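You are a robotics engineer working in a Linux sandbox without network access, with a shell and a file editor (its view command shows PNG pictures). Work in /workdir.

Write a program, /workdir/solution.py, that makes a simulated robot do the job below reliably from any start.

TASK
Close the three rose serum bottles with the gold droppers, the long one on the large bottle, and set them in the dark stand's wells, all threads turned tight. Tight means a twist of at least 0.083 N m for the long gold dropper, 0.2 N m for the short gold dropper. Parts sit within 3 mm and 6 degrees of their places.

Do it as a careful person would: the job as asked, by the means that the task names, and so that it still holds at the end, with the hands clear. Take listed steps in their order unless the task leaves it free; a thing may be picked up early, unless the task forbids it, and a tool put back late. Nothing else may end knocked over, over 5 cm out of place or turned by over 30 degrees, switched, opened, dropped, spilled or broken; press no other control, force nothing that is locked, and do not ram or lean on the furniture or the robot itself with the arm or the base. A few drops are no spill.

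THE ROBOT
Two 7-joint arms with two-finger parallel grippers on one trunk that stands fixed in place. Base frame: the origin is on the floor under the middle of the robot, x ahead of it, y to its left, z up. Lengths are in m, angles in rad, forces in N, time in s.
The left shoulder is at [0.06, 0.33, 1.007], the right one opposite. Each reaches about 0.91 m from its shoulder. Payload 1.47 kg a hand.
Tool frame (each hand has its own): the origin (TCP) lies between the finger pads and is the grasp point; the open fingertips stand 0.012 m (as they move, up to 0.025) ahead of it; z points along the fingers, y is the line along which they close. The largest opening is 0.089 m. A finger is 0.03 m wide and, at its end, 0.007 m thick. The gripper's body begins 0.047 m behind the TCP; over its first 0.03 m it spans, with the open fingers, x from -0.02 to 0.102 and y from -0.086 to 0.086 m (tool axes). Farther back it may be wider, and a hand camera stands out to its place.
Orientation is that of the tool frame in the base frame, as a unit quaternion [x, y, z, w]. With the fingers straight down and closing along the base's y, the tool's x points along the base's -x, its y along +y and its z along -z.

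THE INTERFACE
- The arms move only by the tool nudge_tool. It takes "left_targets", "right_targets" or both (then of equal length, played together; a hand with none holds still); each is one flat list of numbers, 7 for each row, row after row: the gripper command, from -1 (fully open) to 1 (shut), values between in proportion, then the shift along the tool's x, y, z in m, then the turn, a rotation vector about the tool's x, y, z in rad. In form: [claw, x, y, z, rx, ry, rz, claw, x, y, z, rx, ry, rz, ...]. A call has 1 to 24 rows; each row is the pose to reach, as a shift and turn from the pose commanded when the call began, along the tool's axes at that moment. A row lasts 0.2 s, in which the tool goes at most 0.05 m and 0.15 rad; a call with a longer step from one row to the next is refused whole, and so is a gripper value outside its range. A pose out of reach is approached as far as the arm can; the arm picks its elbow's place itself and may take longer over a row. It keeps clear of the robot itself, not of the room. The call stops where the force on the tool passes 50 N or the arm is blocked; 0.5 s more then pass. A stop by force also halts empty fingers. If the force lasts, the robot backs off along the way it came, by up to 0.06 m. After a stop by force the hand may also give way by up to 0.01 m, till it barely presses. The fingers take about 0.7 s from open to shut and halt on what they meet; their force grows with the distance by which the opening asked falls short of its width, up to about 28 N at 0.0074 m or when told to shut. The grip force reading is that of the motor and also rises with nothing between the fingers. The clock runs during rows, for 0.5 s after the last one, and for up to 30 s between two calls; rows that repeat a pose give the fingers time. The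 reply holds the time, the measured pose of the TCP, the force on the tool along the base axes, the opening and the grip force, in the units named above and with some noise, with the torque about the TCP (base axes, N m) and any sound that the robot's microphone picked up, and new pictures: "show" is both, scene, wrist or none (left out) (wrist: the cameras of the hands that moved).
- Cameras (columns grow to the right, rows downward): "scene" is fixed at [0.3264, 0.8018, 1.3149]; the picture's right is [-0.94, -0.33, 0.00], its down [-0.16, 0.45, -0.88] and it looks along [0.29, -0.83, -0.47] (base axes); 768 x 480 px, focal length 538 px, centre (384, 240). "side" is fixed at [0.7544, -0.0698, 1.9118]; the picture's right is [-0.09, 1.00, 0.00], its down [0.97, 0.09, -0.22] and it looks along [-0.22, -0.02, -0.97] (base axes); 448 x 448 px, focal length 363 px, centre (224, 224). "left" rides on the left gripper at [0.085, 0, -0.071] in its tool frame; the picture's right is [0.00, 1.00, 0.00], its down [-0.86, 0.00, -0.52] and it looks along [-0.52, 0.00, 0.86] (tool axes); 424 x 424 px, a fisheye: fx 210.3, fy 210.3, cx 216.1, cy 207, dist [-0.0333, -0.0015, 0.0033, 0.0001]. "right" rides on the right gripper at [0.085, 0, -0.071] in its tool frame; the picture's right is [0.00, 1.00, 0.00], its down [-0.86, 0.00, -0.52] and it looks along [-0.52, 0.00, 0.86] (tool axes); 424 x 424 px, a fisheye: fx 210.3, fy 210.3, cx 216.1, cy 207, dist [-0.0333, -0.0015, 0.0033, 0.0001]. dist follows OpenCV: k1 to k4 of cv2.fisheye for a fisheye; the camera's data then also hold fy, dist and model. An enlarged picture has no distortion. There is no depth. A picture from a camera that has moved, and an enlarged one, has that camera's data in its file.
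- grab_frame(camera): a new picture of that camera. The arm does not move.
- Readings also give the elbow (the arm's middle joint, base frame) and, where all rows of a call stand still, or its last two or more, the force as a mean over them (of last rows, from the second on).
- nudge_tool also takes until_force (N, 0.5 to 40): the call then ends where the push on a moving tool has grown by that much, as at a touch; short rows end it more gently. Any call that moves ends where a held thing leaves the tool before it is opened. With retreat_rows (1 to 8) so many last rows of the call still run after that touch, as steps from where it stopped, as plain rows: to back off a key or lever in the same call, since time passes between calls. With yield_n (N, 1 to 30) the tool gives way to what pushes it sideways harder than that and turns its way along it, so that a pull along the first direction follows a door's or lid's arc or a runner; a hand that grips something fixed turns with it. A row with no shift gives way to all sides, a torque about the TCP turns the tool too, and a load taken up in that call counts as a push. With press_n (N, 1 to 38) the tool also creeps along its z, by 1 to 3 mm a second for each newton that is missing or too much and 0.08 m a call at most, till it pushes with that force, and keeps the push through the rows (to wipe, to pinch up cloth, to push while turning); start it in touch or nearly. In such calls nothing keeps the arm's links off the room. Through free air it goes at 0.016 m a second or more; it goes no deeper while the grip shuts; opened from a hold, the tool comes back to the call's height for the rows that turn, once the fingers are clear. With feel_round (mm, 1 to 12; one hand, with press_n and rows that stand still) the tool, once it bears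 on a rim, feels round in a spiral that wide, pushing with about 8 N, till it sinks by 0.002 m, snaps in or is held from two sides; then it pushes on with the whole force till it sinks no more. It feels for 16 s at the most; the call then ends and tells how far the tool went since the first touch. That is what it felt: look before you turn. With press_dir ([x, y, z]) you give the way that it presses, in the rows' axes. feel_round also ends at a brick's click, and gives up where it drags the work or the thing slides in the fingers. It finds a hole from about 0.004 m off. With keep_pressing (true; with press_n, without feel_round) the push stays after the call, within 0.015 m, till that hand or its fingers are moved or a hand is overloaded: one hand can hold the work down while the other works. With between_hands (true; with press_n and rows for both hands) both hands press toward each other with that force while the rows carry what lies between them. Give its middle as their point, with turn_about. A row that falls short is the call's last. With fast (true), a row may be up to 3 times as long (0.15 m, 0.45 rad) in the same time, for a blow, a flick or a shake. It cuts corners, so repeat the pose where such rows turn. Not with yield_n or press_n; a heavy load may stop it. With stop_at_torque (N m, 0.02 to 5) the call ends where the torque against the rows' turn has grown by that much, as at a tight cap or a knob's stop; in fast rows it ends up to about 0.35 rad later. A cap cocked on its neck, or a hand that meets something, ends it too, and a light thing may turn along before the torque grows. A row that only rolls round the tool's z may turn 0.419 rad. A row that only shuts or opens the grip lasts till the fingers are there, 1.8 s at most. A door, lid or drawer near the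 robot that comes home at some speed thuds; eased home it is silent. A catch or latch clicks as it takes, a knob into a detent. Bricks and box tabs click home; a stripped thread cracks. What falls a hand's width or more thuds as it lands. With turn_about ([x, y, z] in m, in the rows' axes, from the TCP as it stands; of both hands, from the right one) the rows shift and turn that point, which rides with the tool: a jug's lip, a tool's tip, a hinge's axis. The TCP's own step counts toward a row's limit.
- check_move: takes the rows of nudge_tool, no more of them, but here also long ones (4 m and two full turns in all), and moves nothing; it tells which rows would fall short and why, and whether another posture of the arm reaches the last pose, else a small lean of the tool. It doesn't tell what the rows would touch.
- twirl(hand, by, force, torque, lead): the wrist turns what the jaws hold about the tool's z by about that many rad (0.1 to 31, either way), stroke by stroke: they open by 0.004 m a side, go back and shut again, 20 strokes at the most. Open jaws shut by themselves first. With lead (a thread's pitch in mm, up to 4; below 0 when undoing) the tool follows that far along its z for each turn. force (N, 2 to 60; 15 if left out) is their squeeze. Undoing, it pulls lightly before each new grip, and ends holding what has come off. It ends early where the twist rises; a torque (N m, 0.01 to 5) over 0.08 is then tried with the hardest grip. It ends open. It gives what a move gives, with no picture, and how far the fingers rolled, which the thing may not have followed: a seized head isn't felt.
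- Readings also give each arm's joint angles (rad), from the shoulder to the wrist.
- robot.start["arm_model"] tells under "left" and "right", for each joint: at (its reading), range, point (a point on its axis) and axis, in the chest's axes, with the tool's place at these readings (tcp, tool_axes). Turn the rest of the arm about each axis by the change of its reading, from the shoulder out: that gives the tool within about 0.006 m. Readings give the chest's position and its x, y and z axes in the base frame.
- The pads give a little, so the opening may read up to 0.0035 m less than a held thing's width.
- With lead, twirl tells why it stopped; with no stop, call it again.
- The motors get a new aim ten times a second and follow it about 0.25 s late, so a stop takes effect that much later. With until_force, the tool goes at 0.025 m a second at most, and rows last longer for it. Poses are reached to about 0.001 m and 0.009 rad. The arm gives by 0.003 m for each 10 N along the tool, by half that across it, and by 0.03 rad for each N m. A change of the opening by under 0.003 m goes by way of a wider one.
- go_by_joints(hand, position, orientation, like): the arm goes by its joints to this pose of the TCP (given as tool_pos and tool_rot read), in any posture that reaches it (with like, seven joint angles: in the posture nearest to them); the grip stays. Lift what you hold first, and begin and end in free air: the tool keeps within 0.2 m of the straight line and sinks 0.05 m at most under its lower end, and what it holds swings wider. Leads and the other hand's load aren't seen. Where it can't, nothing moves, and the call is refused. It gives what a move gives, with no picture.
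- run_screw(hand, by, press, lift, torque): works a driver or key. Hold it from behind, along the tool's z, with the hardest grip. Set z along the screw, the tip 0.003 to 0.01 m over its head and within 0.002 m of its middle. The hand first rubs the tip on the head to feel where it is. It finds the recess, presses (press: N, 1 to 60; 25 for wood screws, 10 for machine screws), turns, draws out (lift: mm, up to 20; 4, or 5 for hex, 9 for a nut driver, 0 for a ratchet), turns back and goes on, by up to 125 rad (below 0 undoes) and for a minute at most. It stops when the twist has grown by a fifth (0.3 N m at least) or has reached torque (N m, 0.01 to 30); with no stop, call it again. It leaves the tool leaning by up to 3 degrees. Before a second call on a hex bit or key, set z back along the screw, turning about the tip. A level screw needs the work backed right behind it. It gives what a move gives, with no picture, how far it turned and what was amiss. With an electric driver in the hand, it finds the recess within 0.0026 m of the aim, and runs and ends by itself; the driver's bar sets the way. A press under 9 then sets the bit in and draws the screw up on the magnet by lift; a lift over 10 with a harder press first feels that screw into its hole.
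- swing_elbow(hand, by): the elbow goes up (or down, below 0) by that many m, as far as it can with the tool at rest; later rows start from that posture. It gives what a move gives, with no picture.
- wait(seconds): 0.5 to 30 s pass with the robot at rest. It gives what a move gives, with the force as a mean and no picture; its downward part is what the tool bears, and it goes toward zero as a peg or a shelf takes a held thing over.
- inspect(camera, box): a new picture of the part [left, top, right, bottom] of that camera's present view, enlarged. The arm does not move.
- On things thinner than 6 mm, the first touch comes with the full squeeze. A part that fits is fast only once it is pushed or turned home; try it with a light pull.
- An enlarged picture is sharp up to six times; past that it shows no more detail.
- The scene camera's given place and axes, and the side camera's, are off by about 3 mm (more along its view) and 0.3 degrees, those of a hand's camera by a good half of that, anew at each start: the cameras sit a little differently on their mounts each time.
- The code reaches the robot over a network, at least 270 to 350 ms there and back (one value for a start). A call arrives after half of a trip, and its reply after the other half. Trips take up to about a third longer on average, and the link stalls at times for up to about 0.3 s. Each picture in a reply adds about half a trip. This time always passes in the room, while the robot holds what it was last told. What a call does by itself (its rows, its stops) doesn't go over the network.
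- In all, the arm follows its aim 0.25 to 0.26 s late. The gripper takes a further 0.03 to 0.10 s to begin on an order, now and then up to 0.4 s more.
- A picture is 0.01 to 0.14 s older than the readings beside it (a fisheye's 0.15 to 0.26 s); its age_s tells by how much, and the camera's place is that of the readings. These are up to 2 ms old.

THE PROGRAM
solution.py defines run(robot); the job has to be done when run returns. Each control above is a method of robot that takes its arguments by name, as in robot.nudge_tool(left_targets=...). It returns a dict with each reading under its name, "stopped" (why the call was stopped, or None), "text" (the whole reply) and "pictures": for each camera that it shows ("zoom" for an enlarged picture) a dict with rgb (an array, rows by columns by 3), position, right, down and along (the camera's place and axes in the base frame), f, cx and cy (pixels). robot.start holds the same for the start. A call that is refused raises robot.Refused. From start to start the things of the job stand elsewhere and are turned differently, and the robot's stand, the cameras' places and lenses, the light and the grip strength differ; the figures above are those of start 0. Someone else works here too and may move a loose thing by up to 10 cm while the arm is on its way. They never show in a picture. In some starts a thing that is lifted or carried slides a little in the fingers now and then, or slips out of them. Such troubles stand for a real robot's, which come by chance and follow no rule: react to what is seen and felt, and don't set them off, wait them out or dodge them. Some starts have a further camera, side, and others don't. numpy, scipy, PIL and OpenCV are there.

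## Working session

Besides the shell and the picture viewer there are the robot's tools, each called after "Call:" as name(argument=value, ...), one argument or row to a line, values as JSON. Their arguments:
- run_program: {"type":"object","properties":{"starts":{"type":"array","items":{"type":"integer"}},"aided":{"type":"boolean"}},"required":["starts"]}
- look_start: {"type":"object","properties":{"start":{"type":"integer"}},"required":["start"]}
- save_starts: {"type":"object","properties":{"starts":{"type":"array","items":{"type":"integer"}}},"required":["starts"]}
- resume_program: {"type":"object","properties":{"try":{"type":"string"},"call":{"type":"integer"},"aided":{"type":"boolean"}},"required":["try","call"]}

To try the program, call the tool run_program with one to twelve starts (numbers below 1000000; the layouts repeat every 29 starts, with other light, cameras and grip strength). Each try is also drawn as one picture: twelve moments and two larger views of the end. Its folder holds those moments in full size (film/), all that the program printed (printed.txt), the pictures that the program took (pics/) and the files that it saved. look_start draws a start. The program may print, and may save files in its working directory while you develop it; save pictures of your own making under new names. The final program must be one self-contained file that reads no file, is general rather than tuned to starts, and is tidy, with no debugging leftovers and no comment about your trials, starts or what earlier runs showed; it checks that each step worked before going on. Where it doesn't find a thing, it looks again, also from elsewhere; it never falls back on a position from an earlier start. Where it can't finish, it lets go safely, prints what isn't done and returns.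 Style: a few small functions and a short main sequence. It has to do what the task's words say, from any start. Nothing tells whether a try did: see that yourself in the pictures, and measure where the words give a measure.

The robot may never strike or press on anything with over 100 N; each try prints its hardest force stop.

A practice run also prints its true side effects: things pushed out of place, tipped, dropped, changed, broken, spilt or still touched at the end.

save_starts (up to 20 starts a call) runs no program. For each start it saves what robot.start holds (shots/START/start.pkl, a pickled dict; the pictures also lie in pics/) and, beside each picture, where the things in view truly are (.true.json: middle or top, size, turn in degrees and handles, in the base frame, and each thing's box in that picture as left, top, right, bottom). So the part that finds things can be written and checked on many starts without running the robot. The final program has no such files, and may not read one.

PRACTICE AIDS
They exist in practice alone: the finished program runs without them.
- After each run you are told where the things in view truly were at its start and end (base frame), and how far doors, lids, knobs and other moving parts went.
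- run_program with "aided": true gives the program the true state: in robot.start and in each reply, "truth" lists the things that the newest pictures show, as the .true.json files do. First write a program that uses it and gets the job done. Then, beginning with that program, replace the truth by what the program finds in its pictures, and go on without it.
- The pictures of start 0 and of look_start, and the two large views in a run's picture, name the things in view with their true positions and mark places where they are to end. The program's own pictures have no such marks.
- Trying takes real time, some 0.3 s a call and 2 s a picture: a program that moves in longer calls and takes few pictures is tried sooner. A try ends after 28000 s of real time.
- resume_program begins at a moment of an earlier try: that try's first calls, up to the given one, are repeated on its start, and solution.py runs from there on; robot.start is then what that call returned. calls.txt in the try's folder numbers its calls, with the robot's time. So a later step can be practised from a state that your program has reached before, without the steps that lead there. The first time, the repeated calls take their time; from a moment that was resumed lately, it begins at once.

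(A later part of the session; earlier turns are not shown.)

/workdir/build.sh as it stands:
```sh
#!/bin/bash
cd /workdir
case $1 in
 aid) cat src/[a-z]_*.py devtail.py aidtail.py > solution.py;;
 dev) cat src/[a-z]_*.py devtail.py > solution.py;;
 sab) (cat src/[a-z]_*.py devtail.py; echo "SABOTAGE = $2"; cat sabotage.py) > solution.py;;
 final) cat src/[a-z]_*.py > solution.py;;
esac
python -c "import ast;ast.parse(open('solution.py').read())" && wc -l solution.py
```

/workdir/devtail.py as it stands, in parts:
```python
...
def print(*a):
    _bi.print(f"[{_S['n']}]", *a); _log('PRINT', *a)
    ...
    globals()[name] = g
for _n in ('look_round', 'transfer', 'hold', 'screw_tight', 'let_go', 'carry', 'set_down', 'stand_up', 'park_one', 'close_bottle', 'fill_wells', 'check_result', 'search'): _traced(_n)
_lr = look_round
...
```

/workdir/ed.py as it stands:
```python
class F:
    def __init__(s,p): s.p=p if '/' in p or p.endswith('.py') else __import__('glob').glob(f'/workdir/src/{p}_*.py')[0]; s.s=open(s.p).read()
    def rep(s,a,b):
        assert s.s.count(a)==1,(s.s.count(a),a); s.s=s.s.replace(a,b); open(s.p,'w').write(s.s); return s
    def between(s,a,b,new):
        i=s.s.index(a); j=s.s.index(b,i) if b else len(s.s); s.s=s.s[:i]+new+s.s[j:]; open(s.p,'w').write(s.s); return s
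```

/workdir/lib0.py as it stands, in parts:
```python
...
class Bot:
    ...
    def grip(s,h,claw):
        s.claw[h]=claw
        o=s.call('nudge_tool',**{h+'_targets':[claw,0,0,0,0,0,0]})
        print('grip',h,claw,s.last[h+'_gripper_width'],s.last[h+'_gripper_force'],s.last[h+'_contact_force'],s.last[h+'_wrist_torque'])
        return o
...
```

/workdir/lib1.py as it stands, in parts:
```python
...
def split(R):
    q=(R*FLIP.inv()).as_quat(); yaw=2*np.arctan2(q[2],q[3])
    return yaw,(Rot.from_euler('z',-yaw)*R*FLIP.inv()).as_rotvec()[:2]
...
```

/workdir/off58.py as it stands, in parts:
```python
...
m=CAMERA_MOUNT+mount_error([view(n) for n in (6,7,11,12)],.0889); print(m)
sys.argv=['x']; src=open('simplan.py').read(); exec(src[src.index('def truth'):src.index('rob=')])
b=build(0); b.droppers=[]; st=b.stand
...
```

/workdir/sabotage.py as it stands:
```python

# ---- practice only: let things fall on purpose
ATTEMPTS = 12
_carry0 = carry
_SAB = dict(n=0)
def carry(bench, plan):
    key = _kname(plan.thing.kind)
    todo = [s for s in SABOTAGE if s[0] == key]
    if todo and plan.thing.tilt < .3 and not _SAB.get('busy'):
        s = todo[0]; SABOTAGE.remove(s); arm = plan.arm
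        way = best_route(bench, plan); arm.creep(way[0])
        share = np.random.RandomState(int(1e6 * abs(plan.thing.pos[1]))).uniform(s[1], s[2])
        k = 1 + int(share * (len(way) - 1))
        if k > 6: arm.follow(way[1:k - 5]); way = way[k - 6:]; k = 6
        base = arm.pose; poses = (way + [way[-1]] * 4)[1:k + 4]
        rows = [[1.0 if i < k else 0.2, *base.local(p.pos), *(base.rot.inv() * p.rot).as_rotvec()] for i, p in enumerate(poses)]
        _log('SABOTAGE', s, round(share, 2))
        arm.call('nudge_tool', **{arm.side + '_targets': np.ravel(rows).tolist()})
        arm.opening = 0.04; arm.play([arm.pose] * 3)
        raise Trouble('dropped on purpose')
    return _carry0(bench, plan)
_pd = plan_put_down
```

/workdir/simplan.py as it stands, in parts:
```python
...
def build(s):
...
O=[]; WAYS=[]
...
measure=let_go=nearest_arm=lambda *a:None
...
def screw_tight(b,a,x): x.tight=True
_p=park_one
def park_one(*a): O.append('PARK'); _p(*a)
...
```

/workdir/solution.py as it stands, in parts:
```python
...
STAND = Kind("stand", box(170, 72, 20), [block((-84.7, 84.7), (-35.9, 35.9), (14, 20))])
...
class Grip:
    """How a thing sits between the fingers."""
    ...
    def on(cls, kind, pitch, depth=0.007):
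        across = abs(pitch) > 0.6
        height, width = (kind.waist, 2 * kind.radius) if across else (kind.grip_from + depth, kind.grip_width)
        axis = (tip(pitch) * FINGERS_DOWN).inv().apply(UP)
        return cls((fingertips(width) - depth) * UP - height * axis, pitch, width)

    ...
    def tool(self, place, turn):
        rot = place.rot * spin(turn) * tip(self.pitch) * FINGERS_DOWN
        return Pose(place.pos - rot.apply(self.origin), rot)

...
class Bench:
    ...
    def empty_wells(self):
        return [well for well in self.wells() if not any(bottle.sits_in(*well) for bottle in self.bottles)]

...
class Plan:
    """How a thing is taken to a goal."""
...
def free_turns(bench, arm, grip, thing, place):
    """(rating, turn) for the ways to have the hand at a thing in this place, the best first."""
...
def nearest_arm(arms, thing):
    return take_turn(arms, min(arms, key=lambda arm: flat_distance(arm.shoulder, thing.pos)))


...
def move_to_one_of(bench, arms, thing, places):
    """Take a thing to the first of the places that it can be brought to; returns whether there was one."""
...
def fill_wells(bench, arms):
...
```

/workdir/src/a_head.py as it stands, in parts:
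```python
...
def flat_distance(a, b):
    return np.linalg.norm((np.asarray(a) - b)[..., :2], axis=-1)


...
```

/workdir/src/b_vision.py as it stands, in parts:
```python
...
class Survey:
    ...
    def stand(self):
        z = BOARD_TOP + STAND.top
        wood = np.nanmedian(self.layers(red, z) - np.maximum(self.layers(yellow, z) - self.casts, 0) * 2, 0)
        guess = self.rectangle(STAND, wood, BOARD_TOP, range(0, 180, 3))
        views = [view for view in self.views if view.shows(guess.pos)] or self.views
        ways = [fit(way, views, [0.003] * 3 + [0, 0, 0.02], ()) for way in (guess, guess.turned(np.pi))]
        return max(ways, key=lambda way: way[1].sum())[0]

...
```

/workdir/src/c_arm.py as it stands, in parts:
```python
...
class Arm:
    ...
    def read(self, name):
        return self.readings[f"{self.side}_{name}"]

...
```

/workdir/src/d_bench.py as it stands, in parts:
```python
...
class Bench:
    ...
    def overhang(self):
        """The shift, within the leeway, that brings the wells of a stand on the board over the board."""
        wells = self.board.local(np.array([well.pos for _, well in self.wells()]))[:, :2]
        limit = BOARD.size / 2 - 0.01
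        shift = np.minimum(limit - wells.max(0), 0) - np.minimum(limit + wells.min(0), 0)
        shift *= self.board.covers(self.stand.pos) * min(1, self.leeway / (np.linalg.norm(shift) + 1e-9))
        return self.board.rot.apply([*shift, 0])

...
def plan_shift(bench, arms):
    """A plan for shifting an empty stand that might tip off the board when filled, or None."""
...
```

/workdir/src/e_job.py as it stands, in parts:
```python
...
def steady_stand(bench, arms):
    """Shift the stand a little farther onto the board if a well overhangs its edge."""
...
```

```bash
cd /workdir && python - <<'E'
from ed import F
F('simplan.py').rep("_p=park_one","""def steady_stand(b,arms):
    p=plan_shift(b,arms)
    if p: O.append(f"SHIFT {p.arm.side} {np.degrees(p.grip.pitch):.0f} {(p.goal.pos-b.stand.pos).round(3)}"); b.leeway-=flat_distance(p.goal.pos,b.stand.pos); b.stand.pos=p.goal.pos
_p=park_one""")
F('devtail.py').rep("'check_result', 'search')","'check_result', 'search', 'steady_stand')")
E
cat > t.py <<'E'
import sys
sys.argv=['x']
exec(open('simplan.py').read().split("if __name__")[0])
print([(s,(build(s).overhang()*1000).round().tolist()) for s in range(29) if build(s).overhang().any()])
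E
python t.py; python simplan.py 0 20 19 21 | cut -c1-400; ./build.sh dev
```

```text
[(0, [-1.0, -40.0, 0.0]), (20, [-0.0, -7.0, 0.0])]
0 sm:l0[15,15,n7]@0.10 H12 sh:r5[158,177,n22] sm:l0[12,18,n30]@-0.09 H9 sh:r5[138,138,n9] la:l0[15,15,n3]@0.00 H12 lo:r5[137,147,n13] SHIFT left 0 [-0.001 -0.04   0.   ] sm:l0[31,55,n12]W sm:l0[37,117,n25]W la:l0[30,124,n21]W 8s
20 sm:r15[15,15,n7]@-0.02 H11 sh:r0[136,139,n12] sm:l0[15,15,n5]@0.17 H12 sh:r0[138,138,n22] la:r0[15,15,n2]@0.07 H12 lo:r0[137,147,n13] sm:l0[30,52,n30]W sm:l0[31,52,n14]W la:l0[30,52,n21]W 7s
19 sm:l0[15,15,n3]@0.07 H12 sh:r0[138,138,n25] sm:l0[15,15,n5]@-0.01 H12 sh:r0[136,138,n11] la:l0[15,15,n36]@-0.09 H12 lo:r0[137,147,n9] sm:r0[55,134,n26]W sm:r15[30,135,n37]W la:r0[30,44,n16]W 8s
21 sm:l0[15,15,n7]@0.11 H12 sh:r5[159,179,n28] sm:r0[15,15,n3]@-0.01 H12 sh:r0[137,138,n16] PARK sm:r5[30,30,n10]@-0.00 PARK sm:r0[30,30,n7]@-0.06 la:l10[15,15,n15]@0.01 H12 lo:r0[137,147,n19] sm:r5[30,55,n21]W sm:r0[31,121,n15]W la:r0[31,55,n13]W 7s
1474 solution.py
```

Call:
run_program(
  starts=[0],
)

```text
start 0: the program ran to its end; ended at 1175 s after 480 calls; force stops 0; side effects: none; picture: runs/021_start0/film.png
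truly, at the start (base frame, m): dark wooden stand middle [0.682, 0.311, 0.773], turned -95.0 degrees; large rose serum bottle middle [0.581, 0.007, 0.819], turned -16.0 degrees; small rose serum bottle middle [0.594, 0.199, 0.792], turned 134.0 degrees; small rose serum bottle middle [0.546, 0.225, 0.784], turned 81.0 degrees; long gold dropper middle [0.71, -0.167, 0.831], turned -91.0 degrees; short gold dropper middle [0.711, -0.119, 0.857], turned -91.0 degrees; short gold dropper middle [0.709, -0.215, 0.857], turned -91.0 degrees
truly, at the end (base frame, m): dark wooden stand middle [0.682, 0.27, 0.773], turned -95.0 degrees; large rose serum bottle middle [0.684, 0.316, 0.826], turned 14.0 degrees; small rose serum bottle middle [0.677, 0.213, 0.799], turned 75.0 degrees; small rose serum bottle middle [0.681, 0.257, 0.799], turned 97.0 degrees; long gold dropper middle [0.684, 0.316, 0.833], turned 140.0 degrees; short gold dropper middle [0.677, 0.213, 0.804], turned 30.0 degrees; short gold dropper middle [0.681, 0.257, 0.804], turned 106.0 degrees; dropper teat middle [0.683, 0.317, 0.9], slid to -0.0 (shut 0.0, open 0.002)
truly, parts that move: dropper teat slides from 0 (shut) to 2 (open) mm: -0 at the start, -0 to -0 on the way, -0 at the end; kitchen scale tare button slides from 0 (shut) to 2 (open) mm: -0 at the start, -0 to -0 on the way, -0 at the end
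```

```bash
cd /workdir && awk '/>> steady_stand/{c++} c==1' runs/021_start0/log.txt | head -24 | cut -c1-200; cat runs/021_start0/printed.txt
```

```text
>> steady_stand cpu 24
358 t=923.9 nudge_ l 8  p [0.681, 0.3112, 0.9548] F [0.1, -0.4, -0.3] T [-0.04, -0.01, 0.0] w 0.086 q [0.1, 0.5, -0.1, 1.3, 0.1, 1.3, 1.5] ez 1.2306 
359 t=929.6 nudge_ l 24 {'until_force': 5} p [0.6826, 0.3115, 0.8476] F [0.0, 0.6, 0.7] T [0.03, -0.01, 0.01] w 0.086 q [0.1, 0.6, -0.1, 1.5, 0.1, 1.0, 1.5] ez 1.2134 
360 t=934.1 nudge_ l 18 {'until_force': 5} p [0.6826, 0.3115, 0.7887] F [-0.8, 0.2, -0.1] T [-0.01, 0.0, 0.03] w 0.086 q [0.1, 0.7, -0.1, 1.5, 0.1, 0.9, 1.5] ez 1.1935 
361 t=935.5 nudge_ l 2 {'until_force': 5} p [0.6831, 0.3105, 0.788] F [1.0, 0.5, 0.1] T [-0.03, 0.0, 0.01] w 0.086 q [0.1, 0.7, -0.1, 1.5, 0.1, 0.9, 1.5] ez 1.188 
362 t=936.9 nudge_ l 2 {'until_force': 5} p [0.6826, 0.3115, 0.788] F [0.3, -0.3, 0.0] T [-0.01, 0.02, 0.02] w 0.086 q [0.1, 0.7, -0.1, 1.5, 0.1, 0.9, 1.5] ez 1.1912 
363 t=938.2 nudge_ l 2 {'until_force': 5} p [0.6826, 0.3114, 0.7879] F [0.5, -0.3, -0.2] T [-0.02, -0.03, -0.01] w 0.086 q [0.1, 0.7, -0.1, 1.5, 0.1, 0.9, 1.5] ez 1.1913 
364 t=940.5 nudge_ l 1  p [0.6822, 0.3113, 0.7881] F [0.3, 1.1, 2.1] T [-0.02, 0.07, 0.06] w 0.0718 q [0.1, 0.7, -0.1, 1.5, 0.1, 0.9, 1.5] ez 1.1906 
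365 t=941.9 nudge_ l 2 {'until_force': 5} p [0.6818, 0.3102, 0.7895] F [0.3, 1.0, -0.8] T [0.02, 0.0, 0.02] w 0.0718 q [0.1, 0.7, -0.1, 1.5, 0.1, 0.9, 1.5] ez 1.1915 
366 t=945.1 nudge_ l 11 {'until_force': 5} p [0.6812, 0.2702, 0.7914] F [0.5, -0.1, -1.6] T [-0.01, -0.01, -0.01] w 0.0718 q [0.2, 0.7, -0.1, 1.5, 0.1, 0.9, 1.5] ez 1.1923 
367 t=947.5 nudge_ l 6 {'until_force': 3} p [0.6815, 0.2705, 0.788] F [-0.4, 0.0, 0.7] T [0.0, 0.0, 0.07] w 0.0718 q [0.2, 0.7, -0.1, 1.5, 0.1, 0.9, 1.5] ez 1.1879 ["stopped in row 6 (left hand): the 
368 t=948.8 nudge_ l 1  p [0.6815, 0.2704, 0.788] F [0.2, -0.1, -0.3] T [0.01, 0.0, 0.01] w 0.0856 q [0.2, 0.7, -0.1, 1.5, 0.1, 0.9, 1.5] ez 1.1879 
369 t=951.8 nudge_ l 10  p [0.6799, 0.2703, 0.9552] F [-0.3, 0.2, 0.5] T [0.01, 0.0, -0.02] w 0.0856 q [0.2, 0.5, -0.1, 1.3, 0.1, 1.3, 1.6] ez 1.2312 
370 t=954.2 nudge_ l 8  p [0.6822, 0.2706, 0.9545] F [-0.3, 0.6, -0.1] T [-0.04, 0.01, 0.02] w 0.0856 q [0.1, 0.6, 0.0, 1.3, -0.0, 1.3, 0.8] ez 1.2285 
371 inspect left T []
372 t=958.7 nudge_ l 15  p [0.6821, 0.2706, 0.9551] F [0.0, 0.6, -0.3] T [-0.03, 0.01, -0.01] w 0.0856 q [-0.1, 0.6, 0.3, 1.3, -0.1, 1.3, -0.7] ez 1.227 
373 inspect left T []
   FIT STAND [0.6811 0.2701 0.7634] moved [-0.3 -0.8  0.3] tilt 0.0 sc [0.48 0.49]  d373_082
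   FIT STAND [0.681  0.27   0.7633] moved [-0.4 -0.9  0.2] tilt 0.0 sc [0.25 0.27]  d373_083
>> transfer small bottle@[0.5978 0.1046 0.7638] ->[0.6801 0.2582 0.7704] cpu 25
374 t=965.4 nudge_ l 23  p [0.5974, 0.1049, 0.9562] F [0.0, 0.5, 0.0] T [-0.03, 0.0, 0.02] w 0.0856 q [0.4, 0.4, 0.0, 1.6, -0.0, 1.2, 1.5] ez 1.2611 
375 inspect left T []
376 t=969.8 nudge_ l 15  p [0.598, 0.1045, 0.9542] F [-1.5, 0.4, -0.1] T [-0.01, -0.01, -0.03] w 0.0856 q [0.2, 0.4, 0.3, 1.6, -0.1, 1.2, -0.1] ez 1.2535 
377 inspect left T []
```

View /workdir/runs/021_start0/film.png

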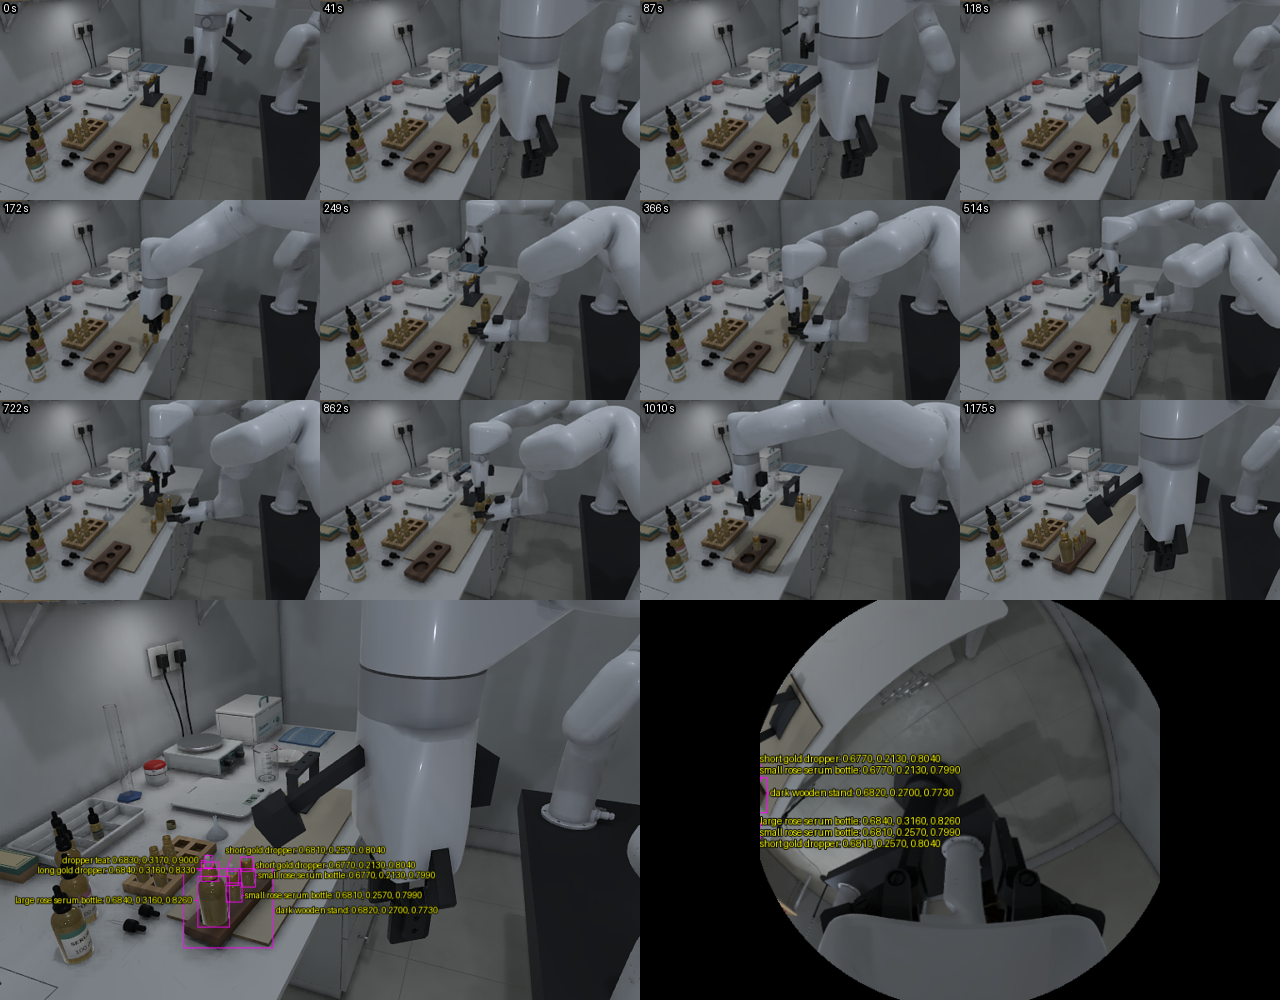

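```bash
cd /workdir && python - <<'E'
from ed import F
d=F('d')
d.rep("self.leeway = 0.04            # how far","self.leeway = 0.035           # how far")
d.between("        for pitch, arm, turn in product(np.radians((0, 10, 20))","def plan_hold",'''        for pitch, arm in product(np.radians((0, 10, 20)), arms):
            grip = Grip.on(STAND, pitch)
            here, there = ({turn for _, turn in free_turns(bench, arm, grip, stand, place)} for place in (stand, goal))
            for turn in sorted(here & there & {0, np.pi}):
                return Plan(arm, stand, grip, grip.tool(stand, turn), goal, turn)


''')
d.rep('''"""The shift, within the leeway, that brings the wells of a stand on the board over the board."""''','''"""The shift, within the leeway, that brings the wells over the board; none for a stand beside the board."""''')
F('e').between("def fill_wells","def check_result",'''def fill_wells(bench, arms):
    for _ in range(6):
        if bench.loose():
            measure(bench, nearest_arm(arms, bench.stand), bench.stand)
            steady_stand(bench, arms)
        loose = bench.loose()
        if not loose:
            return
        pairs = [(bottle, well) for kind, well in bench.empty_wells() for bottle in loose if bottle.bare is kind]
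        if not any(move_to_one_of(bench, arms, bottle, [well]) for bottle, well in pairs):
            park_one(bench, arms, loose)


''')
E
python simplan.py 0 | cut -c1-300; ./build.sh final; awk 'length>120' solution.py; python -m pyflakes solution.py 2>&1 | head; diff old/final_020.py solution.py | grep -c '^[<>]'; cp solution.py old/final_022.py
```

```text
0 sm:l0[15,15,n7]@0.10 H12 sh:r5[158,177,n22] sm:l0[12,18,n30]@-0.09 H9 sh:r5[138,138,n9] la:l0[15,15,n3]@0.00 H12 lo:r5[137,147,n13] SHIFT left 0 [-0.001 -0.035  0.   ] sm:l0[31,55,n12]W sm:l0[37,117,n25]W la:l0[30,121,n26]W 9s
1384 solution.py
python3.13: No module named pyflakes
83
```

Call:
run_program(
  starts=[70,71,72,73,74,75,76,77,78,79,80,81],
)

```text
start 70: the program ran to its end; ended at 1090 s after 469 calls; force stops 0; side effects: none; picture: runs/022_start70/film.png
truly, at the start (base frame, m): dark wooden stand middle [0.692, 0.134, 0.773], turned -96.0 degrees; large rose serum bottle middle [0.598, 0.15, 0.819], turned -72.0 degrees; small rose serum bottle middle [0.591, -0.079, 0.792], turned -95.0 degrees; small rose serum bottle middle [0.709, 0.335, 0.792], turned 141.0 degrees; long gold dropper middle [0.7, -0.116, 0.831], turned -92.0 degrees; short gold dropper middle [0.702, -0.068, 0.857], turned -92.0 degrees; short gold dropper middle [0.698, -0.164, 0.857], turned -92.0 degrees; dropper teat middle [0.698, -0.166, 0.896], slid to -0.0 (shut 0.0, open 0.002); dropper teat middle [0.698, -0.162, 0.896], slid to -0.0 (shut 0.0, open 0.002); dropper teat middle [0.7, -0.118, 0.898], slid to -0.0 (shut 0.0, open 0.002); dropper teat middle [0.7, -0.114, 0.898], slid to -0.0 (shut 0.0, open 0.002); dropper teat middle [0.702, -0.07, 0.896], slid to -0.0 (shut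 0.0, open 0.002); dropper teat middle [0.702, -0.066, 0.896], slid to -0.0 (shut 0.0, open 0.002); pipette holder middle [0.7, -0.116, 0.815], turned -92.0 degrees; cream work board middle [0.673, 0.085, 0.759], turned -92.0 degrees
truly, at the end (base frame, m): dark wooden stand middle [0.692, 0.134, 0.773], turned -96.0 degrees; large rose serum bottle middle [0.698, 0.178, 0.826], turned -72.0 degrees; small rose serum bottle middle [0.692, 0.122, 0.799], turned -66.0 degrees; small rose serum bottle middle [0.686, 0.078, 0.799], turned 62.0 degrees; long gold dropper middle [0.698, 0.178, 0.833], turned 120.0 degrees; short gold dropper middle [0.686, 0.078, 0.804], turned 34.0 degrees; short gold dropper middle [0.692, 0.122, 0.804], turned 88.0 degrees
truly, parts that move: dropper teat slides from 0 (shut) to 2 (open) mm: -0 at the start, -0 to -0 on the way, -0 at the end; kitchen scale tare button slides from 0 (shut) to 2 (open) mm: -0 at the start, -0 to -0 on the way, -0 at the end

start 71: the program ran to its end; ended at 1119 s after 477 calls; force stops 0; side effects: none; picture: runs/022_start71/film.png
truly, at the start (base frame, m): dark wooden stand middle [0.542, 0.097, 0.773], turned 94.0 degrees; large rose serum bottle middle [0.487, 0.359, 0.819], turned 168.0 degrees; small rose serum bottle middle [0.668, 0.252, 0.792], turned -79.0 degrees; small rose serum bottle middle [0.576, 0.283, 0.792], turned -96.0 degrees; long gold dropper middle [0.592, -0.096, 0.831], turned -93.0 degrees; short gold dropper middle [0.594, -0.048, 0.857], turned -93.0 degrees; short gold dropper middle [0.589, -0.144, 0.857], turned -93.0 degrees; dropper teat middle [0.589, -0.142, 0.896], slid to -0.0 (shut 0.0, open 0.002); dropper teat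 middle [0.592, -0.094, 0.898], slid to -0.0 (shut 0.0, open 0.002); dropper teat middle [0.595, -0.046, 0.896], slid to -0.0 (shut 0.0, open 0.002); cream work board middle [0.568, 0.106, 0.759], turned -93.0 degrees; pipette holder middle [0.592, -0.096, 0.815], turned -93.0 degrees; small funnel middle [0.74, 0.155, 0.78], turned -90.0 degrees; empty spare bottle middle [0.734, 0.321, 0.79], turned -50.0 degrees
truly, at the end (base frame, m): dark wooden stand middle [0.542, 0.097, 0.773], turned 94.0 degrees; large rose serum bottle middle [0.545, 0.052, 0.826], turned 138.0 degrees; small rose serum bottle middle [0.542, 0.109, 0.799], turned -90.0 degrees; small rose serum bottle middle [0.537, 0.152, 0.799], turned -91.0 degrees; long gold dropper middle [0.545, 0.052, 0.833], turned 106.0 degrees; short gold dropper middle [0.537, 0.152, 0.804], turned 123.0 degrees; short gold dropper middle [0.542, 0.109, 0.804], turned 87.0 degrees; dropper teat middle [0.765, 0.536, 0.885], slid to -0.0 (shut 0.0, open 0.002)
truly, parts that move: dropper teat slides from 0 (shut) to 2 (open) mm: -0 at the start, -0 to -0 on the way, -0 at the end; kitchen scale tare button slides from 0 (shut) to 2 (open) mm: -0 at the start, -0 to -0 on the way, -0 at the end; UV box start button slides from 0 (shut) to 3 (open) mm: -0 at the start, -0 to -0 on the way, -0 at the end; stir knob turns from 0 (shut) to 180 (open) degrees: 0 at the start, 0 to 0 on the way, 0 at the end

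start 72: the program ran to its end; ended at 1115 s after 489 calls; force stops 0; side effects: none; picture: runs/022_start72/film.png
truly, at the start (base frame, m): dark wooden stand middle [0.592, 0.152, 0.773], turned -101.0 degrees; large rose serum bottle middle [0.682, 0.147, 0.819], turned -81.0 degrees; small rose serum bottle middle [0.72, 0.086, 0.792], turned -110.0 degrees; small rose serum bottle middle [0.672, 0.234, 0.792], turned -115.0 degrees; long gold dropper middle [0.692, -0.235, 0.831], turned -91.0 degrees; short gold dropper middle [0.693, -0.187, 0.857], turned -91.0 degrees; short gold dropper middle [0.691, -0.283, 0.857], turned -91.0 degrees; dropper teat middle [0.692, -0.233, 0.898], slid to -0.0 (shut 0.0, open 0.002); dropper teat middle [0.691, -0.281, 0.896], slid to -0.0 (shut 0.0, open 0.002); dropper teat middle [0.693, -0.185, 0.896], slid to -0.0 (shut 0.0, open 0.002); pipette holder middle [0.692, -0.235, 0.815], turned -91.0 degrees; cream work board middle [0.66, -0.034, 0.759], turned -91.0 degrees
truly, at the end (base frame, m): dark wooden stand middle [0.592, 0.152, 0.773], turned -101.0 degrees; large rose serum bottle middle [0.601, 0.196, 0.826], turned -81.0 degrees; small rose serum bottle middle [0.582, 0.095, 0.799], turned -117.0 degrees; small rose serum bottle middle [0.59, 0.141, 0.799], turned -90.0 degrees; long gold dropper middle [0.601, 0.196, 0.833], turned 124.0 degrees; short gold dropper middle [0.582, 0.095, 0.804], turned 61.0 degrees; short gold dropper middle [0.59, 0.141, 0.804], turned 86.0 degrees; dropper teat middle [0.6, 0.197, 0.9], slid to -0.0 (shut 0.0, open 0.002); dropper teat middle [0.602, 0.194, 0.9], slid to -0.0 (shut 0.0, open 0.002)
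truly, parts that move: dropper teat slides from 0 (shut) to 2 (open) mm: -0 at the start, -0 to -0 on the way, -0 at the end; kitchen scale tare button slides from 0 (shut) to 2 (open) mm: -0 at the start, -0 to -0 on the way, -0 at the end

start 73: the program ran to its end; ended at 1102 s after 447 calls; force stops 0; side effects: none; picture: runs/022_start73/film.png
truly, at the start (base frame, m): dark wooden stand middle [0.668, -0.029, 0.773], turned -5.0 degrees; large rose serum bottle middle [0.679, 0.064, 0.819], turned -164.0 degrees; small rose serum bottle middle [0.622, 0.207, 0.792], turned -24.0 degrees; small rose serum bottle middle [0.781, 0.178, 0.784], turned 180.0 degrees; long gold dropper middle [0.7, -0.25, 0.831], turned -90.0 degrees; short gold dropper middle [0.7, -0.202, 0.857], turned -90.0 degrees; short gold dropper middle [0.7, -0.298, 0.857], turned -90.0 degrees
truly, at the end (base frame, m): dark wooden stand middle [0.668, -0.029, 0.773], turned -5.0 degrees; large rose serum bottle middle [0.623, -0.023, 0.826], turned -164.0 degrees; small rose serum bottle middle [0.681, -0.03, 0.799], turned -37.0 degrees; small rose serum bottle middle [0.725, -0.034, 0.799], turned -166.0 degrees; long gold dropper middle [0.623, -0.023, 0.833], turned 124.0 degrees; short gold dropper middle [0.725, -0.034, 0.804], turned 112.0 degrees; short gold dropper middle [0.681, -0.03, 0.804], turned 60.0 degrees
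truly, parts that move: dropper teat slides from 0 (shut) to 2 (open) mm: -0 at the start, -0 to 2.2 on the way, -0 at the end; kitchen scale tare button slides from 0 (shut) to 2 (open) mm: -0 at the start, -0 to -0 on the way, -0 at the end

start 74: the program ran to its end; ended at 1128 s after 476 calls; force stops 0; side effects: none; picture: runs/022_start74/film.png
truly, at the start (base frame, m): dark wooden stand middle [0.638, 0.056, 0.773], turned 151.0 degrees; large rose serum bottle middle [0.616, 0.267, 0.819], turned 85.0 degrees; small rose serum bottle middle [0.59, 0.158, 0.792], turned 110.0 degrees; small rose serum bottle middle [0.578, 0.342, 0.792], turned 120.0 degrees; long gold dropper middle [0.641, -0.112, 0.831], turned -91.0 degrees; short gold dropper middle [0.642, -0.064, 0.857], turned -91.0 degrees; short gold dropper middle [0.64, -0.16, 0.857], turned -91.0 degrees; dropper teat middle [0.64, -0.158, 0.896], slid to -0.0 (shut 0.0, open 0.002); dropper teat middle [0.642, -0.062, 0.896], slid to -0.0 (shut 0.0, open 0.002); dropper teat middle [0.641, -0.11, 0.898], slid to -0.0 (shut 0.0, open 0.002); cream work board middle [0.609, 0.089, 0.759], turned -91.0 degrees; pipette holder middle [0.641, -0.112, 0.815], turned -91.0 degrees
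truly, at the end (base frame, m): dark wooden stand middle [0.639, 0.056, 0.773], turned 151.0 degrees; large rose serum bottle middle [0.677, 0.034, 0.826], turned 49.0 degrees; small rose serum bottle middle [0.589, 0.085, 0.799], turned 96.0 degrees; small rose serum bottle middle [0.628, 0.062, 0.799], turned 114.0 degrees; long gold dropper middle [0.677, 0.034, 0.833], turned 123.0 degrees; short gold dropper middle [0.589, 0.085, 0.804], turned 60.0 degrees; short gold dropper middle [0.628, 0.062, 0.804], turned 69.0 degrees
truly, parts that move: dropper teat slides from 0 (shut) to 2 (open) mm: -0 at the start, -0 to -0 on the way, -0 at the end; kitchen scale tare button slides from 0 (shut) to 2 (open) mm: -0 at the start, -0 to -0 on the way, -0 at the end; stir knob turns from 0 (shut) to 180 (open) degrees: 0 at the start, 0 to 0 on the way, 0 at the end

start 75: the program ran to its end; ended at 1108 s after 459 calls; force stops 0; side effects: none; picture: runs/022_start75/film.png
truly, at the start (base frame, m): dark wooden stand middle [0.516, 0.193, 0.773], turned -95.0 degrees; large rose serum bottle middle [0.519, -0.005, 0.819], turned 69.0 degrees; small rose serum bottle middle [0.539, 0.064, 0.792], turned 178.0 degrees; small rose serum bottle middle [0.624, 0.265, 0.792], turned 78.0 degrees; long gold dropper middle [0.595, -0.192, 0.831], turned -92.0 degrees; short gold dropper middle [0.597, -0.144, 0.857], turned -92.0 degrees; short gold dropper middle [0.593, -0.24, 0.857], turned -92.0 degrees; cream work board middle [0.568, 0.009, 0.759], turned -92.0 degrees; dropper teat middle [0.597, -0.142, 0.896], slid to -0.0 (shut 0.0, open 0.002); dropper teat middle [0.699, 0.277, 0.766], slid to -0.0 (shut 0.0, open 0.002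); dropper teat middle [0.597, -0.146, 0.896], slid to -0.0 (shut 0.0, open 0.002); empty spare bottle middle [0.734, 0.212, 0.79], turned -90.0 degrees; empty spare bottle middle [0.734, 0.171, 0.79], turned -50.0 degrees; dropper teat middle [0.765, 0.386, 0.885], slid to -0.0 (shut 0.0, open 0.002); dropper teat middle [0.699, 0.314, 0.766], slid to -0.0 (shut 0.0, open 0.002)
truly, at the end (base frame, m): dark wooden stand middle [0.516, 0.193, 0.773], turned -95.0 degrees; large rose serum bottle middle [0.519, 0.239, 0.826], turned 84.0 degrees; small rose serum bottle middle [0.511, 0.136, 0.799], turned 172.0 degrees; small rose serum bottle middle [0.515, 0.181, 0.799], turned 42.0 degrees; long gold dropper middle [0.519, 0.239, 0.833], turned 75.0 degrees; short gold dropper middle [0.511, 0.136, 0.804], turned 137.0 degrees; short gold dropper middle [0.515, 0.181, 0.804], turned 88.0 degrees; dropper teat middle [0.52, 0.241, 0.9], slid to -0.0 (shut 0.0, open 0.002); dropper teat middle [0.519, 0.237, 0.9], slid to -0.0 (shut 0.0, open 0.002); dropper teat middle [0.515, 0.183, 0.843], slid to -0.0 (shut 0.0, open 0.002); dropper teat middle [0.515, 0.179, 0.843], slid to -0.0 (shut 0.0, open 0.002)
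truly, parts that move: dropper teat slides from 0 (shut) to 2 (open) mm: -0 at the start, -0 to -0 on the way, -0 at the end; kitchen scale tare button slides from 0 (shut) to 2 (open) mm: -0 at the start, -0 to -0 on the way, -0 at the end; heat knob turns from 0 (shut) to 180 (open) degrees: 0 at the start, 0 to 0 on the way, 0 at the end

start 76: the program ran to its end; ended at 1071 s after 450 calls; force stops 0; side effects: none; picture: runs/022_start76/film.png
truly, at the start (base frame, m): dark wooden stand middle [0.675, 0.12, 0.773], turned 3.0 degrees; large rose serum bottle middle [0.666, 0.214, 0.819], turned -68.0 degrees; small rose serum bottle middle [0.615, 0.036, 0.792], turned -142.0 degrees; small rose serum bottle middle [0.732, 0.228, 0.792], turned -165.0 degrees; long gold dropper middle [0.715, -0.116, 0.831], turned -89.0 degrees; short gold dropper middle [0.714, -0.068, 0.857], turned -89.0 degrees; short gold dropper middle [0.716, -0.164, 0.857], turned -89.0 degrees; dropper teat middle [0.715, -0.114, 0.898], slid to -0.0 (shut 0.0, open 0.002); dropper teat middle [0.716, -0.162, 0.896], slid to -0.0 (shut 0.0, open 0.002); dropper teat middle [0.714, -0.066, 0.896], slid to -0.0 (shut 0.0, open 0.002)
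truly, at the end (base frame, m): dark wooden stand middle [0.675, 0.119, 0.773], turned 3.0 degrees; large rose serum bottle middle [0.631, 0.118, 0.826], turned -69.0 degrees; small rose serum bottle middle [0.732, 0.122, 0.799], turned -126.0 degrees; small rose serum bottle middle [0.687, 0.119, 0.799], turned -150.0 degrees; long gold dropper middle [0.631, 0.118, 0.833], turned 124.0 degrees; short gold dropper middle [0.732, 0.122, 0.804], turned 86.0 degrees; short gold dropper middle [0.687, 0.119, 0.804], turned 93.0 degrees
truly, parts that move: dropper teat slides from 0 (shut) to 2 (open) mm: -0 at the start, -0 to -0 on the way, -0 at the end; kitchen scale tare button slides from 0 (shut) to 2 (open) mm: -0 at the start, -0 to -0 on the way, -0 at the end

start 77: the program ran to its end; ended at 1101 s after 455 calls; force stops 0; side effects: none; picture: runs/022_start77/film.png
truly, at the start (base frame, m): dark wooden stand middle [0.645, -0.317, 0.765], turned 6.0 degrees; large rose serum bottle middle [0.601, 0.329, 0.819], turned 141.0 degrees; small rose serum bottle middle [0.516, 0.095, 0.792], turned 49.0 degrees; small rose serum bottle middle [0.584, -0.024, 0.792], turned 123.0 degrees; long gold dropper middle [0.651, -0.157, 0.831], turned -89.0 degrees; short gold dropper middle [0.65, -0.109, 0.857], turned -89.0 degrees; short gold dropper middle [0.652, -0.205, 0.857], turned -89.0 degrees; dropper teat middle [0.65, -0.107, 0.896], slid to -0.0 (shut 0.0, open 0.002); dropper teat middle [0.65, -0.111, 0.896], slid to -0.0 (shut 0.0, open 0.002); dropper teat middle [0.652, -0.203, 0.896], slid to -0.0 (shut 0.0, open 0.002); dropper teat middle [0.651, -0.155, 0.898], slid to -0.0 (shut 0.0, open 0.002); cream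 work board middle [0.613, 0.043, 0.759], turned -89.0 degrees; pipette holder middle [0.651, -0.157, 0.815], turned -89.0 degrees
truly, at the end (base frame, m): dark wooden stand middle [0.646, -0.317, 0.765], turned 6.0 degrees; large rose serum bottle middle [0.602, -0.321, 0.818], turned 66.0 degrees; small rose serum bottle middle [0.658, -0.315, 0.791], turned 0.0 degrees; small rose serum bottle middle [0.702, -0.311, 0.791], turned 150.0 degrees; long gold dropper middle [0.602, -0.321, 0.825], turned 78.0 degrees; short gold dropper middle [0.702, -0.311, 0.796], turned 92.0 degrees; short gold dropper middle [0.658, -0.315, 0.796], turned 28.0 degrees; dropper teat middle [0.602, -0.323, 0.892], slid to -0.0 (shut 0.0, open 0.002); dropper teat middle [0.603, -0.32, 0.892], slid to -0.0 (shut 0.0, open 0.002); dropper teat middle [0.657, -0.316, 0.835], slid to -0.0 (shut 0.0, open 0.002); dropper teat middle [0.66, -0.315, 0.835], slid to -0.0 (shut 0.0, open 0.002)
truly, parts that move: dropper teat slides from 0 (shut) to 2 (open) mm: -0 at the start, -0 to -0 on the way, -0 at the end; kitchen scale tare button slides from 0 (shut) to 2 (open) mm: -0 at the start, -0 to -0 on the way, -0 at the end; stir knob turns from 0 (shut) to 180 (open) degrees: 0 at the start, 0 to 0 on the way, 0 at the end

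start 78: the program ran to its end; ended at 1101 s after 457 calls; force stops 0; side effects: none; picture: runs/022_start78/film.png
truly, at the start (base frame, m): dark wooden stand middle [0.601, 0.349, 0.773], turned -49.0 degrees; large rose serum bottle middle [0.477, 0.068, 0.819], turned -124.0 degrees; small rose serum bottle middle [0.522, -0.052, 0.792], turned 40.0 degrees; small rose serum bottle middle [0.532, 0.175, 0.792], turned 7.0 degrees; long gold dropper middle [0.59, -0.104, 0.831], turned -90.0 degrees; short gold dropper middle [0.59, -0.056, 0.857], turned -90.0 degrees; short gold dropper middle [0.59, -0.152, 0.857], turned -90.0 degrees; dropper teat middle [0.59, -0.106, 0.898], slid to -0.0 (shut 0.0, open 0.002); dropper teat middle [0.59, -0.102, 0.898], slid to -0.0 (shut 0.0, open 0.002); dropper teat middle [0.59, -0.15, 0.896], slid to -0.0 (shut 0.0, open 0.002); dropper teat middle [0.591, -0.154, 0.896], slid to -0.0 (shut 0.0, open 0.002); dropper teat middle [0.59, -0.058, 0.896], slid to -0.0 (shut 0.0, open 0.002); dropper teat middle [0.59, -0.054, 0.896], slid to -0.0 (shut 0.0, open 0.002); cream work board middle [0.555, 0.096, 0.759], turned -90.0 degrees; pipette holder middle [0.59, -0.104, 0.815], turned -90.0 degrees
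truly, at the end (base frame, m): dark wooden stand middle [0.602, 0.34, 0.773], turned -49.0 degrees; large rose serum bottle middle [0.572, 0.373, 0.826], turned -94.0 degrees; small rose serum bottle middle [0.639, 0.298, 0.799], turned -176.0 degrees; small rose serum bottle middle [0.609, 0.331, 0.799], turned 22.0 degrees; long gold dropper middle [0.572, 0.373, 0.833], turned 138.0 degrees; short gold dropper middle [0.639, 0.298, 0.804], turned 78.0 degrees; short gold dropper middle [0.609, 0.331, 0.804], turned 90.0 degrees; dropper teat middle [0.573, 0.372, 0.9], slid to -0.0 (shut 0.0, open 0.002); dropper teat middle [0.609, 0.329, 0.843], slid to -0.0 (shut 0.0, open 0.002); dropper teat middle [0.639, 0.3, 0.843], slid to -0.0 (shut 0.0, open 0.002); dropper teat middle [0.639, 0.296, 0.843], slid to -0.0 (shut 0.0, open 0.002)
truly, parts that move: dropper teat slides from 0 (shut) to 2 (open) mm: -0 at the start, -0 to -0 on the way, -0 at the end; kitchen scale tare button slides from 0 (shut) to 2 (open) mm: -0 at the start, -0 to -0 on the way, -0 at the end

start 79: the program ran to its end; ended at 1278 s after 554 calls; force stops 0; side effects: none; picture: runs/022_start79/film.png
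truly, at the start (base frame, m): dark wooden stand middle [0.592, -0.22, 0.773], turned -83.0 degrees; large rose serum bottle middle [0.738, 0.064, 0.819], turned 51.0 degrees; small rose serum bottle middle [0.578, 0.198, 0.792], turned 20.0 degrees; small rose serum bottle middle [0.575, -0.028, 0.792], turned 33.0 degrees; long gold dropper middle [0.71, -0.261, 0.831], turned -90.0 degrees; short gold dropper middle [0.71, -0.213, 0.857], turned -90.0 degrees; short gold dropper middle [0.71, -0.309, 0.857], turned -90.0 degrees; dropper teat middle [0.71, -0.26, 0.898], slid to -0.0 (shut 0.0, open 0.002); dropper teat middle [0.71, -0.263, 0.898], slid to -0.0 (shut 0.0, open 0.002); dropper teat middle [0.71, -0.215, 0.896], slid to -0.0 (shut 0.0, open 0.002); dropper teat middle [0.71, -0.212, 0.896], slid to -0.0 (shut 0.0, open 0.002); dropper teat middle [0.71, -0.308, 0.896], slid to -0.0 (shut 0.0, open 0.002); dropper teat middle [0.71, -0.311, 0.896], slid to -0.0 (shut 0.0, open 0.002); pipette holder middle [0.71, -0.261, 0.815], turned -90.0 degrees; cream work board middle [0.674, -0.062, 0.759], turned -90.0 degrees
truly, at the end (base frame, m): dark wooden stand middle [0.593, -0.221, 0.773], turned -84.0 degrees; large rose serum bottle middle [0.588, -0.176, 0.826], turned 21.0 degrees; small rose serum bottle middle [0.594, -0.233, 0.799], turned -27.0 degrees; small rose serum bottle middle [0.599, -0.279, 0.799], turned -54.0 degrees; long gold dropper middle [0.588, -0.176, 0.833], turned 110.0 degrees; short gold dropper middle [0.599, -0.279, 0.804], turned -27.0 degrees; short gold dropper middle [0.594, -0.233, 0.804], turned 30.0 degrees; dropper teat middle [0.597, -0.278, 0.843], slid to -0.0 (shut 0.0, open 0.002); dropper teat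 middle [0.6, -0.279, 0.843], slid to -0.0 (shut 0.0, open 0.002); dropper teat middle [0.593, -0.234, 0.843], slid to -0.0 (shut 0.0, open 0.002); dropper teat middle [0.596, -0.232, 0.843], slid to -0.0 (shut 0.0, open 0.002); dropper teat middle [0.589, -0.178, 0.9], slid to -0.0 (shut 0.0, open 0.002)
truly, parts that move: dropper teat slides from 0 (shut) to 2 (open) mm: -0 at the start, -0 to -0 on the way, -0 at the end; kitchen scale tare button slides from 0 (shut) to 2 (open) mm: -0 at the start, -0 to -0 on the way, -0 at the end

start 80: the program ran to its end; ended at 1107 s after 477 calls; force stops 0; side effects: none; picture: runs/022_start80/film.png
truly, at the start (base frame, m): dark wooden stand middle [0.679, 0.035, 0.773], turned -89.0 degrees; large rose serum bottle middle [0.71, 0.206, 0.819], turned -47.0 degrees; small rose serum bottle middle [0.563, -0.153, 0.792], turned -32.0 degrees; small rose serum bottle middle [0.613, 0.058, 0.792], turned 16.0 degrees; long gold dropper middle [0.668, -0.16, 0.831], turned -89.0 degrees; short gold dropper middle [0.667, -0.112, 0.857], turned -89.0 degrees; short gold dropper middle [0.669, -0.208, 0.857], turned -89.0 degrees; dropper teat middle [0.669, -0.206, 0.896], slid to -0.0 (shut 0.0, open 0.002); dropper teat middle [0.668, -0.158, 0.898], slid to -0.0 (shut 0.0, open 0.002); dropper teat middle [0.667, -0.11, 0.896], slid to -0.0 (shut 0.0, open 0.002); pipette holder middle [0.668, -0.16, 0.815], turned -89.0 degrees
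truly, at the end (base frame, m): dark wooden stand middle [0.679, 0.035, 0.773], turned -89.0 degrees; large rose serum bottle middle [0.678, 0.08, 0.826], turned -48.0 degrees; small rose serum bottle middle [0.679, 0.023, 0.799], turned -17.0 degrees; small rose serum bottle middle [0.681, -0.023, 0.799], turned 60.0 degrees; long gold dropper middle [0.678, 0.08, 0.833], turned 141.0 degrees; short gold dropper middle [0.681, -0.023, 0.804], turned 109.0 degrees; short gold dropper middle [0.679, 0.023, 0.804], turned 63.0 degrees
truly, parts that move: dropper teat slides from 0 (shut) to 2 (open) mm: -0 at the start, -0 to -0 on the way, -0 at the end; kitchen scale tare button slides from 0 (shut) to 2 (open) mm: -0 at the start, -0 to -0 on the way, -0 at the end; stir knob turns from 0 (shut) to 180 (open) degrees: 0 at the start, 0 to 0 on the way, 0 at the end

start 81: the program ran to its end; ended at 1176 s after 478 calls; force stops 0; side effects: none; picture: runs/022_start81/film.png
truly, at the start (base frame, m): dark wooden stand middle [0.571, 0.121, 0.773], turned 144.0 degrees; large rose serum bottle middle [0.546, 0.327, 0.819], turned 33.0 degrees; small rose serum bottle middle [0.694, 0.283, 0.779], turned 127.0 degrees; small rose serum bottle middle [0.641, 0.342, 0.792], turned -15.0 degrees; long gold dropper middle [0.607, -0.127, 0.831], turned -89.0 degrees; short gold dropper middle [0.606, -0.079, 0.857], turned -89.0 degrees; short gold dropper middle [0.607, -0.175, 0.857], turned -89.0 degrees; dropper teat middle [0.607, -0.125, 0.898], slid to -0.0 (shut 0.0, open 0.002); dropper teat middle [0.606, -0.077, 0.896], slid to -0.0 (shut 0.0, open 0.002); dropper teat middle [0.607, -0.173, 0.896], slid to -0.0 (shut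 0.0, open 0.002); pipette holder middle [0.607, -0.127, 0.815], turned -89.0 degrees; cream work board middle [0.57, 0.072, 0.759], turned -89.0 degrees; kitchen scale tare button middle [0.729, -0.105, 0.774], slid to -0.0 (shut 0.0, open 0.002); lab beaker middle [0.765, -0.215, 0.802], turned -90.0 degrees; empty spare bottle middle [0.734, 0.271, 0.79], turned -50.0 degrees
truly, at the end (base frame, m): dark wooden stand middle [0.572, 0.121, 0.773], turned 144.0 degrees; large rose serum bottle middle [0.608, 0.095, 0.826], turned 2.0 degrees; small rose serum bottle middle [0.524, 0.154, 0.799], turned -137.0 degrees; small rose serum bottle middle [0.562, 0.128, 0.799], turned -45.0 degrees; long gold dropper middle [0.608, 0.095, 0.833], turned 124.0 degrees; short gold dropper middle [0.524, 0.154, 0.804], turned 95.0 degrees; short gold dropper middle [0.562, 0.128, 0.804], turned 76.0 degrees
truly, parts that move: dropper teat slides from 0 (shut) to 2 (open) mm: -0 at the start, -0 to -0 on the way, -0 at the end; kitchen scale tare button slides from 0 (shut) to 2 (open) mm: -0 at the start, -0 to -0 on the way, -0 at the end
```

```bash
cd /workdir && cmp solution.py old/final_022.py && echo "solution = last run build"; for d in runs/022_*; do echo "$d: $(cat $d/printed.txt | cut -c1-160)"; done
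python - <<'E'
import cv2,glob,numpy as np
ims=[]
for d in sorted(glob.glob('runs/022_*')):
    im=cv2.imread(d+'/film.png')[600:1000,:640]; im=cv2.resize(im,(480,300),interpolation=cv2.INTER_AREA); cv2.putText(im,d[-2:],(5,25),0,.9,(0,255,0),2); ims.append(im)
cv2.imwrite('v/m.png',np.vstack([np.hstack(ims[i:i+3]) for i in range(0,12,3)]))
E
```

```text
solution = last run build
runs/022_start70: 
runs/022_start71: 
runs/022_start72: 
runs/022_start73: 
runs/022_start74: 
runs/022_start75: 
runs/022_start76: 
runs/022_start77: 
runs/022_start78: 
runs/022_start79: 
runs/022_start80: 
runs/022_start81: 
```

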